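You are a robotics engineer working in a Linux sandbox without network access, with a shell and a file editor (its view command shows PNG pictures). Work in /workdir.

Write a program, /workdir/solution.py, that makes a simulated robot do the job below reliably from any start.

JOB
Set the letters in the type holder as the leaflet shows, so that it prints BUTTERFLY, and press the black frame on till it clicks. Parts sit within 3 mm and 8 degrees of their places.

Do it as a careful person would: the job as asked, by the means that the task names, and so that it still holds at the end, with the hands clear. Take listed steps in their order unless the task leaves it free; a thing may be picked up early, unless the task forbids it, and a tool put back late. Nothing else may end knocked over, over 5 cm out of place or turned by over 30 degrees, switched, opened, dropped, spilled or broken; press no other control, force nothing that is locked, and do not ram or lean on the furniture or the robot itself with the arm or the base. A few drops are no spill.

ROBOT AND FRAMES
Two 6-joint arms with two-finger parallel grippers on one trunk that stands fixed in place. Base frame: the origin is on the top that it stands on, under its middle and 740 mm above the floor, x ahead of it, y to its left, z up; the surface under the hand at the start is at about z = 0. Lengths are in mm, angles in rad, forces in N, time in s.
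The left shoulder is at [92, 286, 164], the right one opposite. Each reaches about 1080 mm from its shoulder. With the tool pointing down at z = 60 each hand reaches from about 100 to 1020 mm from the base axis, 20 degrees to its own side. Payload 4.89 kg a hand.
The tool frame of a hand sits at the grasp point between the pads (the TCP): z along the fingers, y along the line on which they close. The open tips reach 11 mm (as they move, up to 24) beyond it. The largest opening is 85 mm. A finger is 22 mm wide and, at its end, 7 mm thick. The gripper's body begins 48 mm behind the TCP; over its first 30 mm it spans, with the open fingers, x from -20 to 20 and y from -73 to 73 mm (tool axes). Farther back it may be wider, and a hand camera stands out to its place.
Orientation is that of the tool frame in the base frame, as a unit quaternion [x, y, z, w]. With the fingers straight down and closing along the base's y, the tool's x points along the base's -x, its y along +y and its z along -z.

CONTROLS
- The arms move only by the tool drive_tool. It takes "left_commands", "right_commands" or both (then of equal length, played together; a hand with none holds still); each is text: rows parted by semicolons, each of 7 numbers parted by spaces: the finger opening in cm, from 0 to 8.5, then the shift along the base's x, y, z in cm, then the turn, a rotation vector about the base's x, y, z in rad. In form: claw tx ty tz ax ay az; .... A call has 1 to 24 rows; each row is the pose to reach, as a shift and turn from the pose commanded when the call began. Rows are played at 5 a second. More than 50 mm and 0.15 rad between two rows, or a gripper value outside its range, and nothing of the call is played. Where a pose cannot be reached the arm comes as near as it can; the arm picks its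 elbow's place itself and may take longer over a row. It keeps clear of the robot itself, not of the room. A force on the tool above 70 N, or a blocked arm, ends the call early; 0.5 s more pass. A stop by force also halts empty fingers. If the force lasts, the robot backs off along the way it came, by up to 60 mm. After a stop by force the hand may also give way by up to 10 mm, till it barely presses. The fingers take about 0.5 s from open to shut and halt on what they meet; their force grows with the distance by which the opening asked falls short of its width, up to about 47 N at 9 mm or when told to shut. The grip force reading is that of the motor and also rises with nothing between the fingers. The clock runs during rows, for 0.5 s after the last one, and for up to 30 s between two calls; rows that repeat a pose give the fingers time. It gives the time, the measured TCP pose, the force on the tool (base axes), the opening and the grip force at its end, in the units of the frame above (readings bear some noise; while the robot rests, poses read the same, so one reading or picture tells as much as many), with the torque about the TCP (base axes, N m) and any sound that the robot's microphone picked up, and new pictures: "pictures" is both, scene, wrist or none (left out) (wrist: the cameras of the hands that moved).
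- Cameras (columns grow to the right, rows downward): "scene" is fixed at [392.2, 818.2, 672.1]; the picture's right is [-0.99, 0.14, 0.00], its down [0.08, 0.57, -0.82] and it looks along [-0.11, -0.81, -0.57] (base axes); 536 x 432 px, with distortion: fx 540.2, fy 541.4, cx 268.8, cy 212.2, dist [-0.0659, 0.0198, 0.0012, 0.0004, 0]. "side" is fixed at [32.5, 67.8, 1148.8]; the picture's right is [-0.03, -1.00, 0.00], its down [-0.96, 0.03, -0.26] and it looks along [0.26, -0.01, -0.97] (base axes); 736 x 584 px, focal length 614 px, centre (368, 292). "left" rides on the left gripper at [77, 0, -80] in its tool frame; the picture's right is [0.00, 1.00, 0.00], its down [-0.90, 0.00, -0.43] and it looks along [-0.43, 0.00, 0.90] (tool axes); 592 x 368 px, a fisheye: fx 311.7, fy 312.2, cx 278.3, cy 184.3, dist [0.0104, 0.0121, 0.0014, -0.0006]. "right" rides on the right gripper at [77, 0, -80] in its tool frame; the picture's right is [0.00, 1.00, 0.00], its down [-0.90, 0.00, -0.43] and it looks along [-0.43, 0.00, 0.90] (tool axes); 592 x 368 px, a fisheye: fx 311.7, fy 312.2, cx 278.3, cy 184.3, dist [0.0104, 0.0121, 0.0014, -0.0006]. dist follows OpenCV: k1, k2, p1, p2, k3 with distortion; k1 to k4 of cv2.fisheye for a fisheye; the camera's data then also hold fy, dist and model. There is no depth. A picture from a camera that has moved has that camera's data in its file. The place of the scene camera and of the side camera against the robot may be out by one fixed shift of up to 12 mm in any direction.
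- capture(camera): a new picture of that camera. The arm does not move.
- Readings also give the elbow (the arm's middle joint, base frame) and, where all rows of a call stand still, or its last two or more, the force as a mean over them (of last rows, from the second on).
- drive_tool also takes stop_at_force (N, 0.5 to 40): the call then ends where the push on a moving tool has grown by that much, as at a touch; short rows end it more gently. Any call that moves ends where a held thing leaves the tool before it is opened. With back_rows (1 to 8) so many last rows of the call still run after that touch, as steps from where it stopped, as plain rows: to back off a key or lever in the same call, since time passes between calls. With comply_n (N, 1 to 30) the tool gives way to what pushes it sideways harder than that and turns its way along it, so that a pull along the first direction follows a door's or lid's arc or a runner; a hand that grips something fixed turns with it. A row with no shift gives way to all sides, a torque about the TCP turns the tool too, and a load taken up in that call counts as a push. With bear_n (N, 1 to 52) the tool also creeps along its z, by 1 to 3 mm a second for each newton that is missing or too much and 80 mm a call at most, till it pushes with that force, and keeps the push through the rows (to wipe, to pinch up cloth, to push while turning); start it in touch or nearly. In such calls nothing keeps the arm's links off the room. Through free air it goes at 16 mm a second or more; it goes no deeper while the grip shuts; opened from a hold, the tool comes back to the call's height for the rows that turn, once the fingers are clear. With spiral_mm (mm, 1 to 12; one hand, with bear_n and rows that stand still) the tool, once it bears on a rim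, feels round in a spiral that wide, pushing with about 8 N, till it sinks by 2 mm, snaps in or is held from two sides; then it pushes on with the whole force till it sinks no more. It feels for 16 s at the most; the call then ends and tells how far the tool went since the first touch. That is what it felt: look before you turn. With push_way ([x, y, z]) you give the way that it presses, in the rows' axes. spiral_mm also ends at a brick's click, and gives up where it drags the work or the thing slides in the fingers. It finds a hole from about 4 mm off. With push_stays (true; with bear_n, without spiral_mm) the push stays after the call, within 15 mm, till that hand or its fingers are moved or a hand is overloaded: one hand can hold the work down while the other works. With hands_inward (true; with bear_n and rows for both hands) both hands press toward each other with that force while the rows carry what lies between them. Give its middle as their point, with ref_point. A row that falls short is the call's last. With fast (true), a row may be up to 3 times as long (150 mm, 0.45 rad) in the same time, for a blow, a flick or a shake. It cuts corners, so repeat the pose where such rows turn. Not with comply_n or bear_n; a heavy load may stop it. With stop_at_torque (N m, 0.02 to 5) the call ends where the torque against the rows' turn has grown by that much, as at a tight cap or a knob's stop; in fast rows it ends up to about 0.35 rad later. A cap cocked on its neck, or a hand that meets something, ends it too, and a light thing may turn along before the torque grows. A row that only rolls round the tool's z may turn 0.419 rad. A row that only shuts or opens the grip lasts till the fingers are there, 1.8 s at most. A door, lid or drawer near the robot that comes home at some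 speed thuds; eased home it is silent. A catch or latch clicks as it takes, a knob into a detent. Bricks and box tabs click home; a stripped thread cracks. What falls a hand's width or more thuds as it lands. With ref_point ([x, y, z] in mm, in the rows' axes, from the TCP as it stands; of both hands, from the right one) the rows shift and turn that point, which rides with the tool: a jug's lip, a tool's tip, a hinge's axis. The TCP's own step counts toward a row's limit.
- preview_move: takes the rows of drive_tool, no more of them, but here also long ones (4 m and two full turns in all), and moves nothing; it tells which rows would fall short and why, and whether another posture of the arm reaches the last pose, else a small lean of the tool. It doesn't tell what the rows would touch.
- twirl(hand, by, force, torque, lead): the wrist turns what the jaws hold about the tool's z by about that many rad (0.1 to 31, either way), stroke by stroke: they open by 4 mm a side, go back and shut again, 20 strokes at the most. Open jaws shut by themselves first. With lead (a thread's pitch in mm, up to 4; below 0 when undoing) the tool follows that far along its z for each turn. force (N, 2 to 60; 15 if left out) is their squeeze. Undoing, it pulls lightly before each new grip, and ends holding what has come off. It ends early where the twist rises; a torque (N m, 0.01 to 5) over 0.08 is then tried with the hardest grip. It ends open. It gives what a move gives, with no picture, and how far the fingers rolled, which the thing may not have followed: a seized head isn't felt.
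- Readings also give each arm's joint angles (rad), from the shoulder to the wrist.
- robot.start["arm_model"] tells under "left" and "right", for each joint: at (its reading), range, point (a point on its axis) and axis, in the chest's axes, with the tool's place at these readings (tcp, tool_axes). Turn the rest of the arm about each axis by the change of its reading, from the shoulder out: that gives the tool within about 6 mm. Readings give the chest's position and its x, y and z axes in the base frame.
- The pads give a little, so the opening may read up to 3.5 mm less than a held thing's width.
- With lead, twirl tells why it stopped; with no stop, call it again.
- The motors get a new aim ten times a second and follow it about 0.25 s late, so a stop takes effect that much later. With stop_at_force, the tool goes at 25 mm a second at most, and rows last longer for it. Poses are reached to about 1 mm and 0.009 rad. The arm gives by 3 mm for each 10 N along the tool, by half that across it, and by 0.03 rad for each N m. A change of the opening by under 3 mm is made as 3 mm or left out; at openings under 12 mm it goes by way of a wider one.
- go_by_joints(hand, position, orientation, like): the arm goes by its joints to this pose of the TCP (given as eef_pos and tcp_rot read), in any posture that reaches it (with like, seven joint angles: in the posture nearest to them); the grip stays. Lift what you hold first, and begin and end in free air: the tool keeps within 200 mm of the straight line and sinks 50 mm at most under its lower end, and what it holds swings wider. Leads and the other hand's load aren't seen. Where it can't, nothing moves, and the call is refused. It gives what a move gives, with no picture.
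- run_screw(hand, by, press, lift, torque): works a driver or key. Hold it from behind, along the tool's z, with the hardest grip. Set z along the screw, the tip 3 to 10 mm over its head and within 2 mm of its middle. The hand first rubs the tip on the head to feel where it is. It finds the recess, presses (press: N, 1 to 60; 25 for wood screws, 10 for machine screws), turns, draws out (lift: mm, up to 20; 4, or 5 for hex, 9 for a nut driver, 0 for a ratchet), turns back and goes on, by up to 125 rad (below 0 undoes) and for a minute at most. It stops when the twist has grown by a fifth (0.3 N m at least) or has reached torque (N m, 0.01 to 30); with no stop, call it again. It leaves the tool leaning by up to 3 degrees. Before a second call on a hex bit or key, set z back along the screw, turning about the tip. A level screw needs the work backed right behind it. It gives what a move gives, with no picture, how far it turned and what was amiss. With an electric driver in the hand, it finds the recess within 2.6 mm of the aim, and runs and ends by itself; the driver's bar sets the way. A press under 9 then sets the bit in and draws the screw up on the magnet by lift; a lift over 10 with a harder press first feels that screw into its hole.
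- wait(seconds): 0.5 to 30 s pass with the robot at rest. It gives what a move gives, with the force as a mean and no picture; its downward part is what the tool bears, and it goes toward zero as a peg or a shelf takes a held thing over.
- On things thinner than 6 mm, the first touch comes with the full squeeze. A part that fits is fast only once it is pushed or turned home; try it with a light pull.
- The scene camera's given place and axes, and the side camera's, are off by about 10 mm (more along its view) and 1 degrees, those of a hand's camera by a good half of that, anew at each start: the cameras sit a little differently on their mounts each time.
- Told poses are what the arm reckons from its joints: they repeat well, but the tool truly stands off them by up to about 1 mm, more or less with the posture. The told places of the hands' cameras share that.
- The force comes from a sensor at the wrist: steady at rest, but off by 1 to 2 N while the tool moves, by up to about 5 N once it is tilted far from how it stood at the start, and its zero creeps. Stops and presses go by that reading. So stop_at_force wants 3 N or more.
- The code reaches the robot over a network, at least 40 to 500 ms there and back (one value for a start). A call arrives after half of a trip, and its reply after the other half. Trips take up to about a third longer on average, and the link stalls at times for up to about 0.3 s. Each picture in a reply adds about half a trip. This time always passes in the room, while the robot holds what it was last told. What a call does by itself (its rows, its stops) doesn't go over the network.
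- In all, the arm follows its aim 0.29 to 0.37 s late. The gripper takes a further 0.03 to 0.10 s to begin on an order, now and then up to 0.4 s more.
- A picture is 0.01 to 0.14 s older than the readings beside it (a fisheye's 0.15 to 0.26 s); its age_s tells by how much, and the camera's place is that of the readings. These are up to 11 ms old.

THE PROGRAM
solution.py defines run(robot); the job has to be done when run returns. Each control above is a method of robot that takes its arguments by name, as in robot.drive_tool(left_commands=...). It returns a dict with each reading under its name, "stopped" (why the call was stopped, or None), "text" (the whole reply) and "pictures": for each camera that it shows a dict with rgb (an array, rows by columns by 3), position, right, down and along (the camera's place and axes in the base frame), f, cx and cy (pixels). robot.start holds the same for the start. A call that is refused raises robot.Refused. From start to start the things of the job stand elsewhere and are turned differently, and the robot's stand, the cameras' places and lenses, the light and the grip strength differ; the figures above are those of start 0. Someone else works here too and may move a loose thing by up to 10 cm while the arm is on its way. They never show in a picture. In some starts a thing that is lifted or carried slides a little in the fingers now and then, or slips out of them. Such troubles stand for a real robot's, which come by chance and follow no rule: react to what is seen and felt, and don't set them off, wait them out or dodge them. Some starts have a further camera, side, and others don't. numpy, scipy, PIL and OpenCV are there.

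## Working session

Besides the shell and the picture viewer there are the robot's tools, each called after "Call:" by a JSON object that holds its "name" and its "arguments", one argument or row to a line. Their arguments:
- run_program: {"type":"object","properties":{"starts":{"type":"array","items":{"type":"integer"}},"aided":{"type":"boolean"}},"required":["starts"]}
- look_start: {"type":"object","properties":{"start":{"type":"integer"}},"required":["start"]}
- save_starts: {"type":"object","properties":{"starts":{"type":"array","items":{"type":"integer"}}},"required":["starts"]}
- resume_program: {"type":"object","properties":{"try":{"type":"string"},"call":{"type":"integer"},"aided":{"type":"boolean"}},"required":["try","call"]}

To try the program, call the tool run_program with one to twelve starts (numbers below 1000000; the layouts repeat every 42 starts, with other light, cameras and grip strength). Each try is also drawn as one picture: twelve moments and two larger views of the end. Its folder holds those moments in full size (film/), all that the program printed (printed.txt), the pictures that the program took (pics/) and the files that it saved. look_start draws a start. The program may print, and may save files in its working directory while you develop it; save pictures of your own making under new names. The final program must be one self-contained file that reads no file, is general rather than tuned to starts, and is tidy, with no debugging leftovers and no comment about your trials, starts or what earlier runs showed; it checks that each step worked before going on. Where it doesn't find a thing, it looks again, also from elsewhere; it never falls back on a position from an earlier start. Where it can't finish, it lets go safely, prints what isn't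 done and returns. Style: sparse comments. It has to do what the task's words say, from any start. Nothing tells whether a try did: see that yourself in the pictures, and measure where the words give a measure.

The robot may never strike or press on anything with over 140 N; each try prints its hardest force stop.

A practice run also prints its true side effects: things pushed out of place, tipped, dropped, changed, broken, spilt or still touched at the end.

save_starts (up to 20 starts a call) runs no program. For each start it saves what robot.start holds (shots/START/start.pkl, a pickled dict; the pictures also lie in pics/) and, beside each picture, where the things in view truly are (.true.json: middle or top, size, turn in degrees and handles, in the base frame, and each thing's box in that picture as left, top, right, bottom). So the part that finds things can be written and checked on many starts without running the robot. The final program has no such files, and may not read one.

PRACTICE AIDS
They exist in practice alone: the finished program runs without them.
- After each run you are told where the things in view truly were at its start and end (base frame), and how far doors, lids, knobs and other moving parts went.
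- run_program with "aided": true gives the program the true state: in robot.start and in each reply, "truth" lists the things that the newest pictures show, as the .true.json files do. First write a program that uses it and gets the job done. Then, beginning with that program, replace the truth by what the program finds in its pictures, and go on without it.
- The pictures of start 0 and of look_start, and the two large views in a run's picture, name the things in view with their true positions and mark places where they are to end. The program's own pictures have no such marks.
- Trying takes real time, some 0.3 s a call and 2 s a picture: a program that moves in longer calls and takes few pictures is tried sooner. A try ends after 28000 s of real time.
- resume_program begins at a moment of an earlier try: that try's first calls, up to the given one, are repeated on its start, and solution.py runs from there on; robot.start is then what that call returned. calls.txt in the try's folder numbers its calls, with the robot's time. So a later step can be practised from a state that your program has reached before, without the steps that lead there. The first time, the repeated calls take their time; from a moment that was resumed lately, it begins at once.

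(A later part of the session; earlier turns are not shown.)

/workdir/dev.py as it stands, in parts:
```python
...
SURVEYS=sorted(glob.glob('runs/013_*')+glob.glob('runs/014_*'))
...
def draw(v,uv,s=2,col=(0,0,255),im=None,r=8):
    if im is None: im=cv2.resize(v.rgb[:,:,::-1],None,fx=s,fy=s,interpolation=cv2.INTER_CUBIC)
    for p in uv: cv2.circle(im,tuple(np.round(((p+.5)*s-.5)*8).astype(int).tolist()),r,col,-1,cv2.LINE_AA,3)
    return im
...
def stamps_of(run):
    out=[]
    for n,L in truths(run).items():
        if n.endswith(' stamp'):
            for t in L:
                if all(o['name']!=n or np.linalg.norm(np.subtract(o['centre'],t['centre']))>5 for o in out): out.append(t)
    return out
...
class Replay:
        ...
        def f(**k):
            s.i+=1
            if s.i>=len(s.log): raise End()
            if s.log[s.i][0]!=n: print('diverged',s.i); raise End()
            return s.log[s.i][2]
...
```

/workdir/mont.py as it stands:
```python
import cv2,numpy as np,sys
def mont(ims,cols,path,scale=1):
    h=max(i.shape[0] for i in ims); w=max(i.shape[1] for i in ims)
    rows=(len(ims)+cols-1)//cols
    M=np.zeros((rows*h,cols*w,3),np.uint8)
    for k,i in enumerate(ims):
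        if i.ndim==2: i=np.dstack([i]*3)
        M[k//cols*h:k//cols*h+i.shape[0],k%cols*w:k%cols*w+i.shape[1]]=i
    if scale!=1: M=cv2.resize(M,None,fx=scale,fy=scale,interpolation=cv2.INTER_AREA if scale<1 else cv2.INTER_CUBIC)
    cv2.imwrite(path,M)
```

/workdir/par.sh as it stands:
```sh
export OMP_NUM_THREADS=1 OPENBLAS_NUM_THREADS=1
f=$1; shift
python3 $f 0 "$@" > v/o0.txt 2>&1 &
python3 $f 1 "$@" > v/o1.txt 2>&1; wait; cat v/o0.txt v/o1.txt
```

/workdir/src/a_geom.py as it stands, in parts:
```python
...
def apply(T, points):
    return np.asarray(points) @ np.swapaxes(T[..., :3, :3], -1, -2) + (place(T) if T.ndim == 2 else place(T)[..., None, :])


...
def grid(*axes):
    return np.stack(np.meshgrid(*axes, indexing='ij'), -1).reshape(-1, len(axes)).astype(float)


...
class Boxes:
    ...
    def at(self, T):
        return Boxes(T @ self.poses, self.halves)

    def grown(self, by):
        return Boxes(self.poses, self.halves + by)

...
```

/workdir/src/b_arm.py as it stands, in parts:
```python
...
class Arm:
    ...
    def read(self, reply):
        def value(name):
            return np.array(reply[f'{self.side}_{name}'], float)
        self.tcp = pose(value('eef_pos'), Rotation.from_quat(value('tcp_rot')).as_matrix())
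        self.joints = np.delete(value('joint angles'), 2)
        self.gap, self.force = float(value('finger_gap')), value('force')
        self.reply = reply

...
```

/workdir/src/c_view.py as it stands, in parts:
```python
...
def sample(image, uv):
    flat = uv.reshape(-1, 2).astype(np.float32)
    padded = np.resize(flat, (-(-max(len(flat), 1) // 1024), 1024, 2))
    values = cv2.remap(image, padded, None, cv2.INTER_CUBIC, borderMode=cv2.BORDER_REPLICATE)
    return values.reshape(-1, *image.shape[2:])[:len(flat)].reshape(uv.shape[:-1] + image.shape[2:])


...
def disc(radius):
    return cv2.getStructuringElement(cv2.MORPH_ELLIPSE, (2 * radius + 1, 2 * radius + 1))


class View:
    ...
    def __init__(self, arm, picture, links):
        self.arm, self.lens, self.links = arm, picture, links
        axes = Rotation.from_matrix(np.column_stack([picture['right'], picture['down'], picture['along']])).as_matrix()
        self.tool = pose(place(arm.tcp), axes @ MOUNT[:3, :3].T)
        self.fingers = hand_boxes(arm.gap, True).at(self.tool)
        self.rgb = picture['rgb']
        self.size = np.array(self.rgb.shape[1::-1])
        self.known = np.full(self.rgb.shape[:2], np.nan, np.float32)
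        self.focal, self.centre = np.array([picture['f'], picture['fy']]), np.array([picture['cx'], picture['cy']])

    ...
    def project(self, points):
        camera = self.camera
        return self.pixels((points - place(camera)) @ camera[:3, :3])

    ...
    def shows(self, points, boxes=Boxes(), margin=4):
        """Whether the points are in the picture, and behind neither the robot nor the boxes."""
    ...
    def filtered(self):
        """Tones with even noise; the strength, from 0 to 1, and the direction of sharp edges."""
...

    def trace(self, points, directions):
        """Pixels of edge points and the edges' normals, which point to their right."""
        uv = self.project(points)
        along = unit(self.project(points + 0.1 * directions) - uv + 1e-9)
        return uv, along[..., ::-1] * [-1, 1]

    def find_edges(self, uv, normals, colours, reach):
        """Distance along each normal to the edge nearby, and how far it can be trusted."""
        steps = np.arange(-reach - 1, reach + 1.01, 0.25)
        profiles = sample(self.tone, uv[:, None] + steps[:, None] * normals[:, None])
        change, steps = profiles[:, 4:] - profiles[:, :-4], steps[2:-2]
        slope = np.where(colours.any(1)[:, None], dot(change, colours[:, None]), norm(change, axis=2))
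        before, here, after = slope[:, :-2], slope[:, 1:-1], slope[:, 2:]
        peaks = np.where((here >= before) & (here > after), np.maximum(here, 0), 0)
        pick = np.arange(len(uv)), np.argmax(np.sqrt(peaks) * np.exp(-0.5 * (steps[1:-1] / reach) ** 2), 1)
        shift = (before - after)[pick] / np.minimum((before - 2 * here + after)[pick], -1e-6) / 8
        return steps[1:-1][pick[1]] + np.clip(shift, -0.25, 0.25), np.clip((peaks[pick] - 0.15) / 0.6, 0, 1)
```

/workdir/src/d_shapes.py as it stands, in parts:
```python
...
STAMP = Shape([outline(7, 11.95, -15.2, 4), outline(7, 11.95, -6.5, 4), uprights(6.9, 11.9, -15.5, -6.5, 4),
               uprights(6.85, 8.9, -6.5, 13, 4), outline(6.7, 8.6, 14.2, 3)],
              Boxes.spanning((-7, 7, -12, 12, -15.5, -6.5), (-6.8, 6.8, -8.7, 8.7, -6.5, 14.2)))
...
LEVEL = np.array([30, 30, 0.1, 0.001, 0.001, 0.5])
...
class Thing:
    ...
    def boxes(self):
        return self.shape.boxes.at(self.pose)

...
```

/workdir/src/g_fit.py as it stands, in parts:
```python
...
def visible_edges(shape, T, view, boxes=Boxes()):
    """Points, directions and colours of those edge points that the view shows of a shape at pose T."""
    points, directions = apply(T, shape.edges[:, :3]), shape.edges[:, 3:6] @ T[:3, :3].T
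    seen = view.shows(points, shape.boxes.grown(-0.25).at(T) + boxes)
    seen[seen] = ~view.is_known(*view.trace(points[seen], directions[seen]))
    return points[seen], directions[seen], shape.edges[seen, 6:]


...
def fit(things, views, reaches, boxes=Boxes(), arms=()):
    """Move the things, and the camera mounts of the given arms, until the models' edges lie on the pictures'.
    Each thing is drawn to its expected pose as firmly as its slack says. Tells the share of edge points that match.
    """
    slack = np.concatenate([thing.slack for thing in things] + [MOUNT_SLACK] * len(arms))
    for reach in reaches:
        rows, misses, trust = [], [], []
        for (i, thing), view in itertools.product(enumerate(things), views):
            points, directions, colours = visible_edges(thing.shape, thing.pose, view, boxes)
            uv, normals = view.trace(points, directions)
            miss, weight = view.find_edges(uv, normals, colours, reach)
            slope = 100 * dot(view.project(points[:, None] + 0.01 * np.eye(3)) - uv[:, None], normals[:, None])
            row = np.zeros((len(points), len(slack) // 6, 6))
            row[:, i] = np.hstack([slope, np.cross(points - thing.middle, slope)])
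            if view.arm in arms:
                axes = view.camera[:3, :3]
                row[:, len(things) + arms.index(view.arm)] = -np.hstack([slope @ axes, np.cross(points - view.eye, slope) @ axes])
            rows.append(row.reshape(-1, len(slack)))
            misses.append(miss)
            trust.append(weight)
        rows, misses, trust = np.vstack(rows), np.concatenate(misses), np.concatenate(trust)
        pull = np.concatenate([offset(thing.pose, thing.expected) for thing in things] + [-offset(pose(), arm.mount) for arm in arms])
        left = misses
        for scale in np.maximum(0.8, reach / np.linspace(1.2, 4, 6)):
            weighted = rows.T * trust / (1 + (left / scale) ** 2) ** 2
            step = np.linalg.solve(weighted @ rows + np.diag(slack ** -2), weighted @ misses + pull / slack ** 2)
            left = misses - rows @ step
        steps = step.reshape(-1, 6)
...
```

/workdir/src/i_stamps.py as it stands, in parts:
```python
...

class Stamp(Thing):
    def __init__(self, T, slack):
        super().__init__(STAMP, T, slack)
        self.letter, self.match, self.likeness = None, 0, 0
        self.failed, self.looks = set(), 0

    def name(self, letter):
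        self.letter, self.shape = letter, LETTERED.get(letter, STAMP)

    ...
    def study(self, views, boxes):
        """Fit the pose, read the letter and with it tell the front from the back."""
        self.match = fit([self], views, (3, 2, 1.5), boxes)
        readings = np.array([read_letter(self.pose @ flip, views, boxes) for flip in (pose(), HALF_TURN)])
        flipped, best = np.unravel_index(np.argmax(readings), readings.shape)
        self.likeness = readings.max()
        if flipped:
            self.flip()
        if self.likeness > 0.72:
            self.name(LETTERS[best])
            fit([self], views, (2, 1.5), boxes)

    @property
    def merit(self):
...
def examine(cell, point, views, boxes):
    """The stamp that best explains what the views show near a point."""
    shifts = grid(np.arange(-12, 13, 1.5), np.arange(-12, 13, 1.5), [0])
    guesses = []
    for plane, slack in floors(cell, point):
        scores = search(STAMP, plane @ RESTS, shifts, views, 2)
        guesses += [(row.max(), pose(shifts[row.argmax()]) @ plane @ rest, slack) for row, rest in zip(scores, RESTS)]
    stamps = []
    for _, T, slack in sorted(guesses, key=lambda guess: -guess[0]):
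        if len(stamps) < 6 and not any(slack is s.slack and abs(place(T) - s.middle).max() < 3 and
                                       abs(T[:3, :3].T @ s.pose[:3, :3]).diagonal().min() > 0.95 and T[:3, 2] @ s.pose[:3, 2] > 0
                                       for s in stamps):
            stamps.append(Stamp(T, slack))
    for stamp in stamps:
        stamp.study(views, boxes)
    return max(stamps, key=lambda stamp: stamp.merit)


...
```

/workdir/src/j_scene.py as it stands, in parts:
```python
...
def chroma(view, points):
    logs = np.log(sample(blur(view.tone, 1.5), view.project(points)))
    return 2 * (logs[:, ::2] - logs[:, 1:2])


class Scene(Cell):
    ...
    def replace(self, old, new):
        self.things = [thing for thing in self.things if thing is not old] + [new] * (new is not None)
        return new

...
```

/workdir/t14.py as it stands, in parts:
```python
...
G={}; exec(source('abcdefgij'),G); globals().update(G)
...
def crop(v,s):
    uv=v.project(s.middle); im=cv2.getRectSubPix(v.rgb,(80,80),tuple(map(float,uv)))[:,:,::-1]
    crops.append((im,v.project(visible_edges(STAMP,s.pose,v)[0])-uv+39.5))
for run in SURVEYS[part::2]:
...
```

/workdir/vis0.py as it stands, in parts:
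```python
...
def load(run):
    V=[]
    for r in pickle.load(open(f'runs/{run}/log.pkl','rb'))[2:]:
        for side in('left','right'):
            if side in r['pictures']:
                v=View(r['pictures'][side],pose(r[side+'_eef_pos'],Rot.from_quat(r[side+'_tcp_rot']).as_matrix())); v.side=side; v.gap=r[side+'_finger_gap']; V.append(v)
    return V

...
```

```bash
cd /workdir; python3 - <<'E'
p='src/c_view.py'; s=open(p).read()
s=s.replace('''"""Distance along each normal to the edge nearby, and how far it can be trusted."""''','''"""Distance along each normal to the edge nearby, and its contrast."""''')
s=s.replace("""        profiles = sample(self.tone, uv[:, None] + steps[:, None] * normals[:, None])
""","""        across, along = uv[:, None] + steps[:, None] * normals[:, None], normals[:, None, ::-1] * [1, -1]
        profiles = (sample(self.tone, across - 0.7 * along) + sample(self.tone, across + 0.7 * along)) / 2
""")
s=s.replace("np.clip(shift, -0.25, 0.25), np.clip((peaks[pick] - 0.15) / 0.6, 0, 1)","np.clip(shift, -0.25, 0.25), peaks[pick]")
s=s.replace("""        self.known = np.full(""","""        self.noise = np.median(norm(np.diff(self.tone, axis=1), axis=2))
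        self.known = np.full(""")
s=s.replace('''    def trace(self''','''    def chroma(self, points):
        """Logarithms of red and of blue over green."""
        logs = np.log(sample(self.tone, self.project(points)))
        return 2 * (logs[:, ::2] - logs[:, 1:2])

    def trace(self''')
open(p,'w').write(s)
p='src/g_fit.py'; s=open(p).read()
s=s.replace("miss, weight = view.find_edges","miss, contrast = view.find_edges").replace("trust.append(weight)","trust.append(np.clip((contrast - 0.15) / 0.6, 0, 1))")
open(p,'w').write(s)
p='src/i_stamps.py'; s=open(p).read()
s=s.replace('''class Stamp(Thing):''','''PLAIN = np.vstack([grid([-7, 7], [-4.5, 0, 4.5], [-11, -2, 3, 8]), grid([-3, 3], [-12, 12], [-11]),
                   grid([-3, 3], [-7, 0, 7], [-15.5]), grid([-3, 3], [9], [-2, 3, 8])])


def resemblance(T, views, boxes):
    """How far the views bear out a stamp at pose T: edges where it has them, and plain wood between them."""
    edges, flaws = [], []
    for view in views:
        points, directions, colours = visible_edges(STAMP, T, view, boxes)
        miss, contrast = view.find_edges(*view.trace(points, directions), colours, 2)
        edges.append(np.clip((contrast / view.noise - 1.5) / 2.5, 0, 1) * np.exp(-miss ** 2))
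        plain = apply(T, PLAIN)
        plain = plain[view.shows(plain, STAMP.boxes.grown(-0.25).at(T) + boxes)]
        inner = norm(view.project(plain)[:, None] - view.project(apply(T, STAMP.edges[:, :3])), axis=-1)
        plain = plain[(inner[:, view.shows(apply(T, STAMP.edges[:, :3]), STAMP.boxes.grown(-0.25).at(T))] > 3.5).all(1)]
        strength = sample(cv2.dilate(view.filtered()[1], disc(1)), view.project(plain))
        flaws.append(np.c_[strength, view.chroma(plain)])
    edges, flaws = np.concatenate(edges), np.concatenate(flaws)
    return edges.sum() / (len(edges) + 10), len(edges), flaws


class Stamp(Thing):''')
s=s.replace("""            fit([self], views, (2, 1.5), boxes)
""","""            fit([self], views, (2, 1.5), boxes)
        self.feat = resemblance(self.pose, views, boxes)
""")
s=s.replace("""    return max(stamps, key=lambda stamp: stamp.merit)""","""    global ALL; ALL = stamps
    return max(stamps, key=lambda stamp: stamp.merit)""")
open(p,'w').write(s)
s=open('t14.py').read()
s=s.replace("-uv+39.5))","-uv+39.5,[(t.pose,t.match,t.likeness,t.slack is LEVEL,t.feat,v.project(visible_edges(STAMP,t.pose,v)[0])-uv+39.5) for t in G['ALL']],s.feat,p if 'p' in globals() else None))")
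open('t14.py','w').write(s)
E
bash par.sh t14.py; cat > t17.py <<'E'
from dev import *
D=pickle.load(open('v/d0.pkl','rb'))+pickle.load(open('v/d1.pkl','rb'))
q=[0,5,25,50,75,95,100]
J=[d for d in D if d[2]=='junk' and d[10]>20 and d[6]>0.42]
T=[d for d in D if d[2]!='junk' and d[10]<3.5 and abs(np.degrees(d[8])-d[7])<8]
for name,S in ('junk',J),('lying',[d for d in T if d[7]>80]),('up',[d for d in T if d[7]<80]):
    F=[d[12][3] for d in S]; print(name,len(S))
    print(' edge',np.percentile([f[0] for f in F],q),' n',np.percentile([f[1] for f in F],q),' np',np.percentile([len(f[2]) for f in F],q))
    F=[f for f in F if len(f[2])>2]
    print(' strength',np.percentile([f[2][:,0].mean() for f in F],q),' r',np.percentile([np.median(f[2][:,1]) for f in F],q),' b',np.percentile([np.median(f[2][:,2]) for f in F],q))
E
python3 t17.py
```

```text
junk 109
 edge [0.24 0.41 0.48 0.51 0.54 0.61 0.7 ]  n [ 6.  14.8 24.  37.  47.  61.  66. ]  np [ 0.   0.   4.   6.   9.  11.2 13. ]
 strength [-0.02  0.01  0.11  0.22  0.36  0.46  0.73]  r [-0.11 -0.06 -0.02  0.03  0.17  0.3   0.38]  b [-0.94 -0.74 -0.34 -0.06  0.    0.08  0.09]
lying 160
 edge [0.37 0.51 0.59 0.65 0.68 0.72 0.77]  n [33.  45.9 55.  60.  62.  66.  66. ]  np [ 2.  4. 12. 12. 14. 18. 20.]
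 strength [-0.01 -0.    0.01  0.04  0.07  0.13  0.31]  r [0.02 0.08 0.16 0.18 0.22 0.28 0.35]  b [-0.56 -0.47 -0.38 -0.32 -0.27 -0.19 -0.11]
up 71
 edge [0.43 0.48 0.58 0.62 0.68 0.76 0.77]  n [38.  47.5 59.  62.  63.  67.  68. ]  np [ 0.   0.   0.   5.   8.5 13.  20. ]
 strength [-0.01  0.01  0.05  0.07  0.11  0.18  0.32]  r [0.09 0.18 0.2  0.23 0.25 0.31 0.33]  b [-0.54 -0.51 -0.42 -0.38 -0.33 -0.31 -0.2 ]
```

```bash
cd /workdir; cat > t17.py <<'E'
from dev import *
D=pickle.load(open('v/d0.pkl','rb'))+pickle.load(open('v/d1.pkl','rb'))
q=[0,2,10,50,90,98,100]
TR={run:{t['name'][7]+str(t['centre']):t for t in stamps_of(run)} for run in SURVEYS}
def merit(h,a,b,c,m):
    T,match,like,level,(e,n,f),_=h
    e=e*(n+10)/(n+15)*1.07
    return (1-m)*e+m*match-(a*np.clip(f[:,0]-0.05,0,1).sum()+b*(f[:,1]-f[:,2]<0.15).sum())/(len(f)+3)+max(0,like-c)-0.04*(not level)
for par in (0,0,.6,1),(0,0,.6,0),(.5,.3,.6,0),(.8,.4,.6,0),(.8,.4,.6,.3),(.8,.4,.7,.3),(1.2,.5,.7,.3):
    J=[];L=[];bad=0;Jx=[]
    for d in D:
        h=max(d[12][2],key=lambda h:merit(h,*par)); m=merit(h,*par); p=h[0][:3,3]
        t=min(TR[d[0]].values(),key=lambda t:np.linalg.norm(t['centre']-p)); e=np.linalg.norm(t['centre']-p)
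        if d[2]=='junk':
            if e>20: J.append(m); Jx.append((m,d,h))
        elif e<3.5 and abs(np.degrees(np.arccos(np.clip(h[0][2,2],-1,1)))-t['tilt'])<8:
            if t['tilt']>80: L.append(m)
        else: bad+=1
    print(par,'junk',np.percentile(J,[90,95,98,99,100]),'lying',np.percentile(L,q[:4]),'bad',bad)
def tile(m,d,h):
    im=cv2.resize(d[12][0],None,fx=2,fy=2,interpolation=cv2.INTER_CUBIC); im=draw(None,h[5],2,im=im,r=5)
    return cv2.putText(im,'%.2f'%m,(2,14),0,.5,(255,255,255),1)
cv2.imwrite('v/a.png',np.hstack([tile(*x) for x in sorted(Jx,key=lambda x:-x[0])[:8]]))
E
python3 t17.py
```

```text
(0, 0, 0.6, 1) junk [0.49 0.53 0.57 0.6  0.66] lying [0.38 0.42 0.47 0.62] bad 28
(0, 0, 0.6, 0) junk [0.51 0.55 0.58 0.62 0.67] lying [0.44 0.51 0.55 0.67] bad 24
(0.5, 0.3, 0.6, 0) junk [0.46 0.5  0.53 0.58 0.62] lying [0.41 0.47 0.53 0.66] bad 24
(0.8, 0.4, 0.6, 0) junk [0.45 0.49 0.53 0.56 0.62] lying [0.4  0.45 0.52 0.66] bad 24
(0.8, 0.4, 0.6, 0.3) junk [0.43 0.47 0.52 0.56 0.63] lying [0.39 0.42 0.51 0.65] bad 24
(0.8, 0.4, 0.7, 0.3) junk [0.43 0.47 0.52 0.56 0.63] lying [0.36 0.41 0.5  0.64] bad 23
(1.2, 0.5, 0.7, 0.3) junk [0.41 0.47 0.51 0.55 0.63] lying [0.34 0.37 0.48 0.63] bad 24
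```

View /workdir/v/a.png

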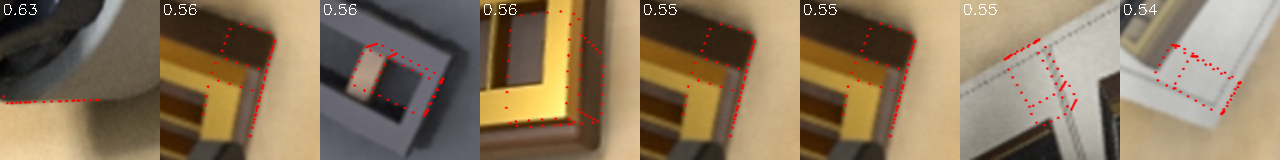

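```bash
cd /workdir; for r in 016_start0 016_start49; do grep -E " > |down|sits|holder|hold " runs/$r/notes.txt | cut -d' ' -f3- | awk '/^>/{print substr($0,1,70); next} {print "   " $0}' | grep -B3 -A2 -E "down" | grep -v -- '^--' | cut -c1-80 | head -75; done
```

```text
   hold [0.62 0.62] [ 0.1   0.53 -0.27  0.01 -0.    0.  ]
   holder 0.50 [ 0.53 -0.07 -0.67 -0.    0.   -0.  ]
   hold [0.59 0.59] [ 0.06 -0.11 -0.25  0.01  0.    0.  ]
   down (0, 0) [0.11 0.26 8.68] [-0.7  0.5  0.8]
   down (0.9, 0) [0.91 0.66 9.38] [-0.2  0.1  0.2]
   down (-0.9, 0) [-0.79 -0.04  0.38] [-0.3 -0.5  0.7]
   holder 0.56 [-0.19  0.24  0.58  0.   -0.    0.  ]
   sits B 0.55 0.96 [ 0.5   0.97 -0.02 -0.01 -0.02  0.  ]
   hold [0.62 0.62] [ 0.12  0.09  0.06  0.01 -0.   -0.  ]
   holder 0.65 [-0.38 -0.16 -0.56  0.   -0.    0.  ]
   hold [0.61 0.61] [-0.03  0.07  0.13 -0.    0.   -0.  ]
   down (0, 0) [-0.13  0.49  0.76] [-0.2  0.4  0. ]
   holder 0.74 [ 0.14  0.02  0.47  0.    0.   -0.  ]
   sits U 0.59 0.89 [ 0.29  0.11  0.05  0.01  0.01 -0.  ]
   hold [0.64 0.65] [ 0.12  0.88 -0.09 -0.01  0.   -0.  ]
   holder 0.65 [ 0.1   0.09 -0.   -0.   -0.   -0.  ]
   hold [0.68 0.7 ] [-0.05 -0.16 -0.22  0.    0.    0.  ]
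   down (0, 0) [0.01 0.28 1.22] [-0.2  0.3  0.3]
   holder 0.78 [ 0.15 -0.2  -0.05  0.   -0.    0.  ]
   sits T 0.66 0.96 [ 0.1  -0.11  0.3   0.    0.02  0.  ]
   hold [0.62 0.61] [ 0.43 -0.02  0.04  0.01 -0.   -0.  ]
   holder 0.55 [ 0.18 -0.09  0.28 -0.    0.    0.  ]
   hold [0.64 0.64] [ 0.1  -0.15 -0.28  0.01 -0.   -0.  ]
   down (0, 0) [ 0.3  -0.23 -0.06] [-0.2  0.6  3.1]
   holder 0.55 [-0.43 -0.85 -0.82  0.   -0.   -0.  ]
   sits T 0.48 0.96 [ 0.16  0.07  0.11 -0.    0.    0.  ]
   hold [0.49 0.55] [ 0.42 -0.04  1.95 -0.   -0.01 -0.  ]
   holder 0.57 [-0.23  0.24 -0.21  0.   -0.   -0.  ]
   hold [0.59 0.59] [ 0.08  0.17  0.16  0.   -0.   -0.  ]
   down (0, 0) [-0.66  0.25  9.52] [ 0.   0.7 -1. ]
   down (0.9, 0) [ 0.24 -0.34 11.02] [-0.4  0.2 -0.1]
   down (-0.9, 0) [-1.3  -0.13  1.73] [ 0.4 -0.2  0.9]
   holder 0.63 [-0.07 -0.3   0.32  0.    0.    0.01]
   sits E 0.52 0.80 [ 0.05  0.02  0.11 -0.    0.    0.  ]
   hold [0.58 0.6 ] [ 0.31  0.41 -0.55  0.   -0.   -0.  ]
   holder 0.53 [-0.25 -0.35 -0.38 -0.    0.    0.  ]
   hold [0.55 0.46] [ 0.26 -0.04 -0.13  0.01 -0.01 -0.  ]
   down (0, 0) [-0.32  0.09  8.49] [-0.1  0.  -1. ]
   down (0.9, 0) [ 0.29 -0.71  9.38] [-0.3  0.9 -0.1]
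   down (-0.9, 0) [-0.44  0.09  0.69] [-0.3 -0.1  0.6]
   holder 0.55 [ 0.01 -0.23  0.04  0.   -0.    0.01]
   sits R 0.63 0.92 [ 0.38 -0.19  0.28  0.   -0.01 -0.  ]
   hold [0.45 0.53] [ 0.02 -1.47 -3.16  0.03  0.    0.  ]
   holder 0.61 [-0.29  0.4   0.53  0.    0.    0.01]
   hold [0.47 0.4 ] [ 0.1   0.16  0.11  0.01 -0.   -0.  ]
   down (0, 0) [ 0.05 -0.02 -1.34] [-0.3  0.7  1.2]
   holder 0.57 [ 0.01 -0.14 -0.56 -0.   -0.   -0.01]
   sits F 0.58 0.90 [ 0.22  0.41 -0.01  0.01  0.    0.  ]
   hold [0.53 0.5 ] [ 0.22 -0.31 -0.41  0.01  0.01  0.  ]
   holder 0.57 [-0.19  0.13 -0.11  0.   -0.    0.  ]
   hold [0.58 0.48] [-0.05 -0.1  -0.19  0.01 -0.   -0.  ]
   down (0, 0) [-0.16 -0.06 -0.31] [-1.4  1.1  4.7]
   holder 0.48 [ 0.24  0.04  0.78 -0.    0.   -0.  ]
   sits L 0.57 0.89 [ 0.33  0.22 -0.08 -0.   -0.02  0.  ]
   hold [0.6  0.62] [ 1.03  0.67 -0.28 -0.01 -0.01 -0.  ]
   holder 0.60 [-0.62  1.43  0.31  0.   -0.   -0.01]
   hold [0.6  0.57] [-0.14 -0.12 -0.48  0.01  0.   -0.  ]
   down (0, 0) [-0.61 -0.    0.34] [-1.2  0.8  5.1]
   holder 0.54 [ 0.53 -0.55  0.23  0.    0.    0.01]
   sits Y 0.57 0.96 [-0.03  0.42  0.15 -0.01 -0.01 -0.  ]
   hold [0.5  0.49] [-0.27  0.06  0.26 -0.    0.01  0.  ]
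   holder 0.51 [ 0.25  0.09 -0.71 -0.    0.    0.  ]
   hold [0.54 0.6 ] [ 0.09 -2.07 -2.93  0.03 -0.   -0.  ]
   down (0, 0) [-0.02 -0.59 -1.15] [0.2 0.1 2.6]
   holder 0.53 [-0.08  0.85  0.06  0.    0.   -0.  ]
   sits B 0.39 0.95 [-0.09  0.06 -0.1   0.01 -0.01 -0.  ]
   hold [0.65 0.64] [-0.07  0.09 -0.02  0.01  0.   -0.  ]
   holder 0.67 [-0.24 -0.15 -0.73  0.   -0.    0.  ]
   hold [0.69 0.68] [ 0.17 -0.07 -0.15  0.    0.   -0.  ]
   down (0, 0) [-0.31 -0.04  1.26] [-0.4  0.2  1.6]
   holder 0.75 [-0.02 -0.04  0.64 -0.    0.   -0.  ]
   sits U 0.58 0.90 [ 0.01  0.26  0.14  0.02 -0.01  0.  ]
   hold [0.67 0.67] [ 0.24 -0.47 -0.25  0.02 -0.   -0.  ]
   holder 0.62 [ 0.3  -0.19 -0.75  0.    0.    0.  ]
   hold [0.69 0.69] [ 0.08 -0.27 -0.36  0.    0.    0.  ]
   down (0, 0) [0.06 0.   1.05] [-0.2 -0.2  1.4]
   holder 0.73 [-0.27  0.18  0.75 -0.    0.   -0.  ]
   sits T 0.57 0.96 [-0.02 -0.12  0.34 -0.    0.01  0.  ]
   hold [0.66 0.66] [ 0.22  0.01 -0.29  0.02  0.   -0.  ]
   holder 0.63 [ 0.23  0.24  0.03 -0.   -0.    0.  ]
   hold [0.65 0.64] [-0.04 -0.08 -0.03 -0.    0.   -0.  ]
   down (0, 0) [ 0.17  0.01 -0.18] [-0.5 -0.1  1.2]
   holder 0.74 [-0.26 -0.2   0.08  0.    0.   -0.01]
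   sits T 0.59 0.96 [ 0.08 -0.17  0.08 -0.    0.01  0.  ]
   hold [0.51 0.54] [-0.17  0.35 -0.47  0.01  0.    0.  ]
   holder 0.53 [ 0.28 -0.08 -0.92 -0.01  0.   -0.  ]
   hold [0.55 0.55] [ 0.3  -0.03  0.04  0.   -0.01 -0.  ]
   down (0, 0) [-0.18  0.24  1.08] [0.  1.1 1.4]
   holder 0.58 [-0.1   0.08  0.76  0.   -0.    0.  ]
   sits E 0.37 0.89 [ 0.19  0.27  0.28 -0.    0.    0.  ]
```

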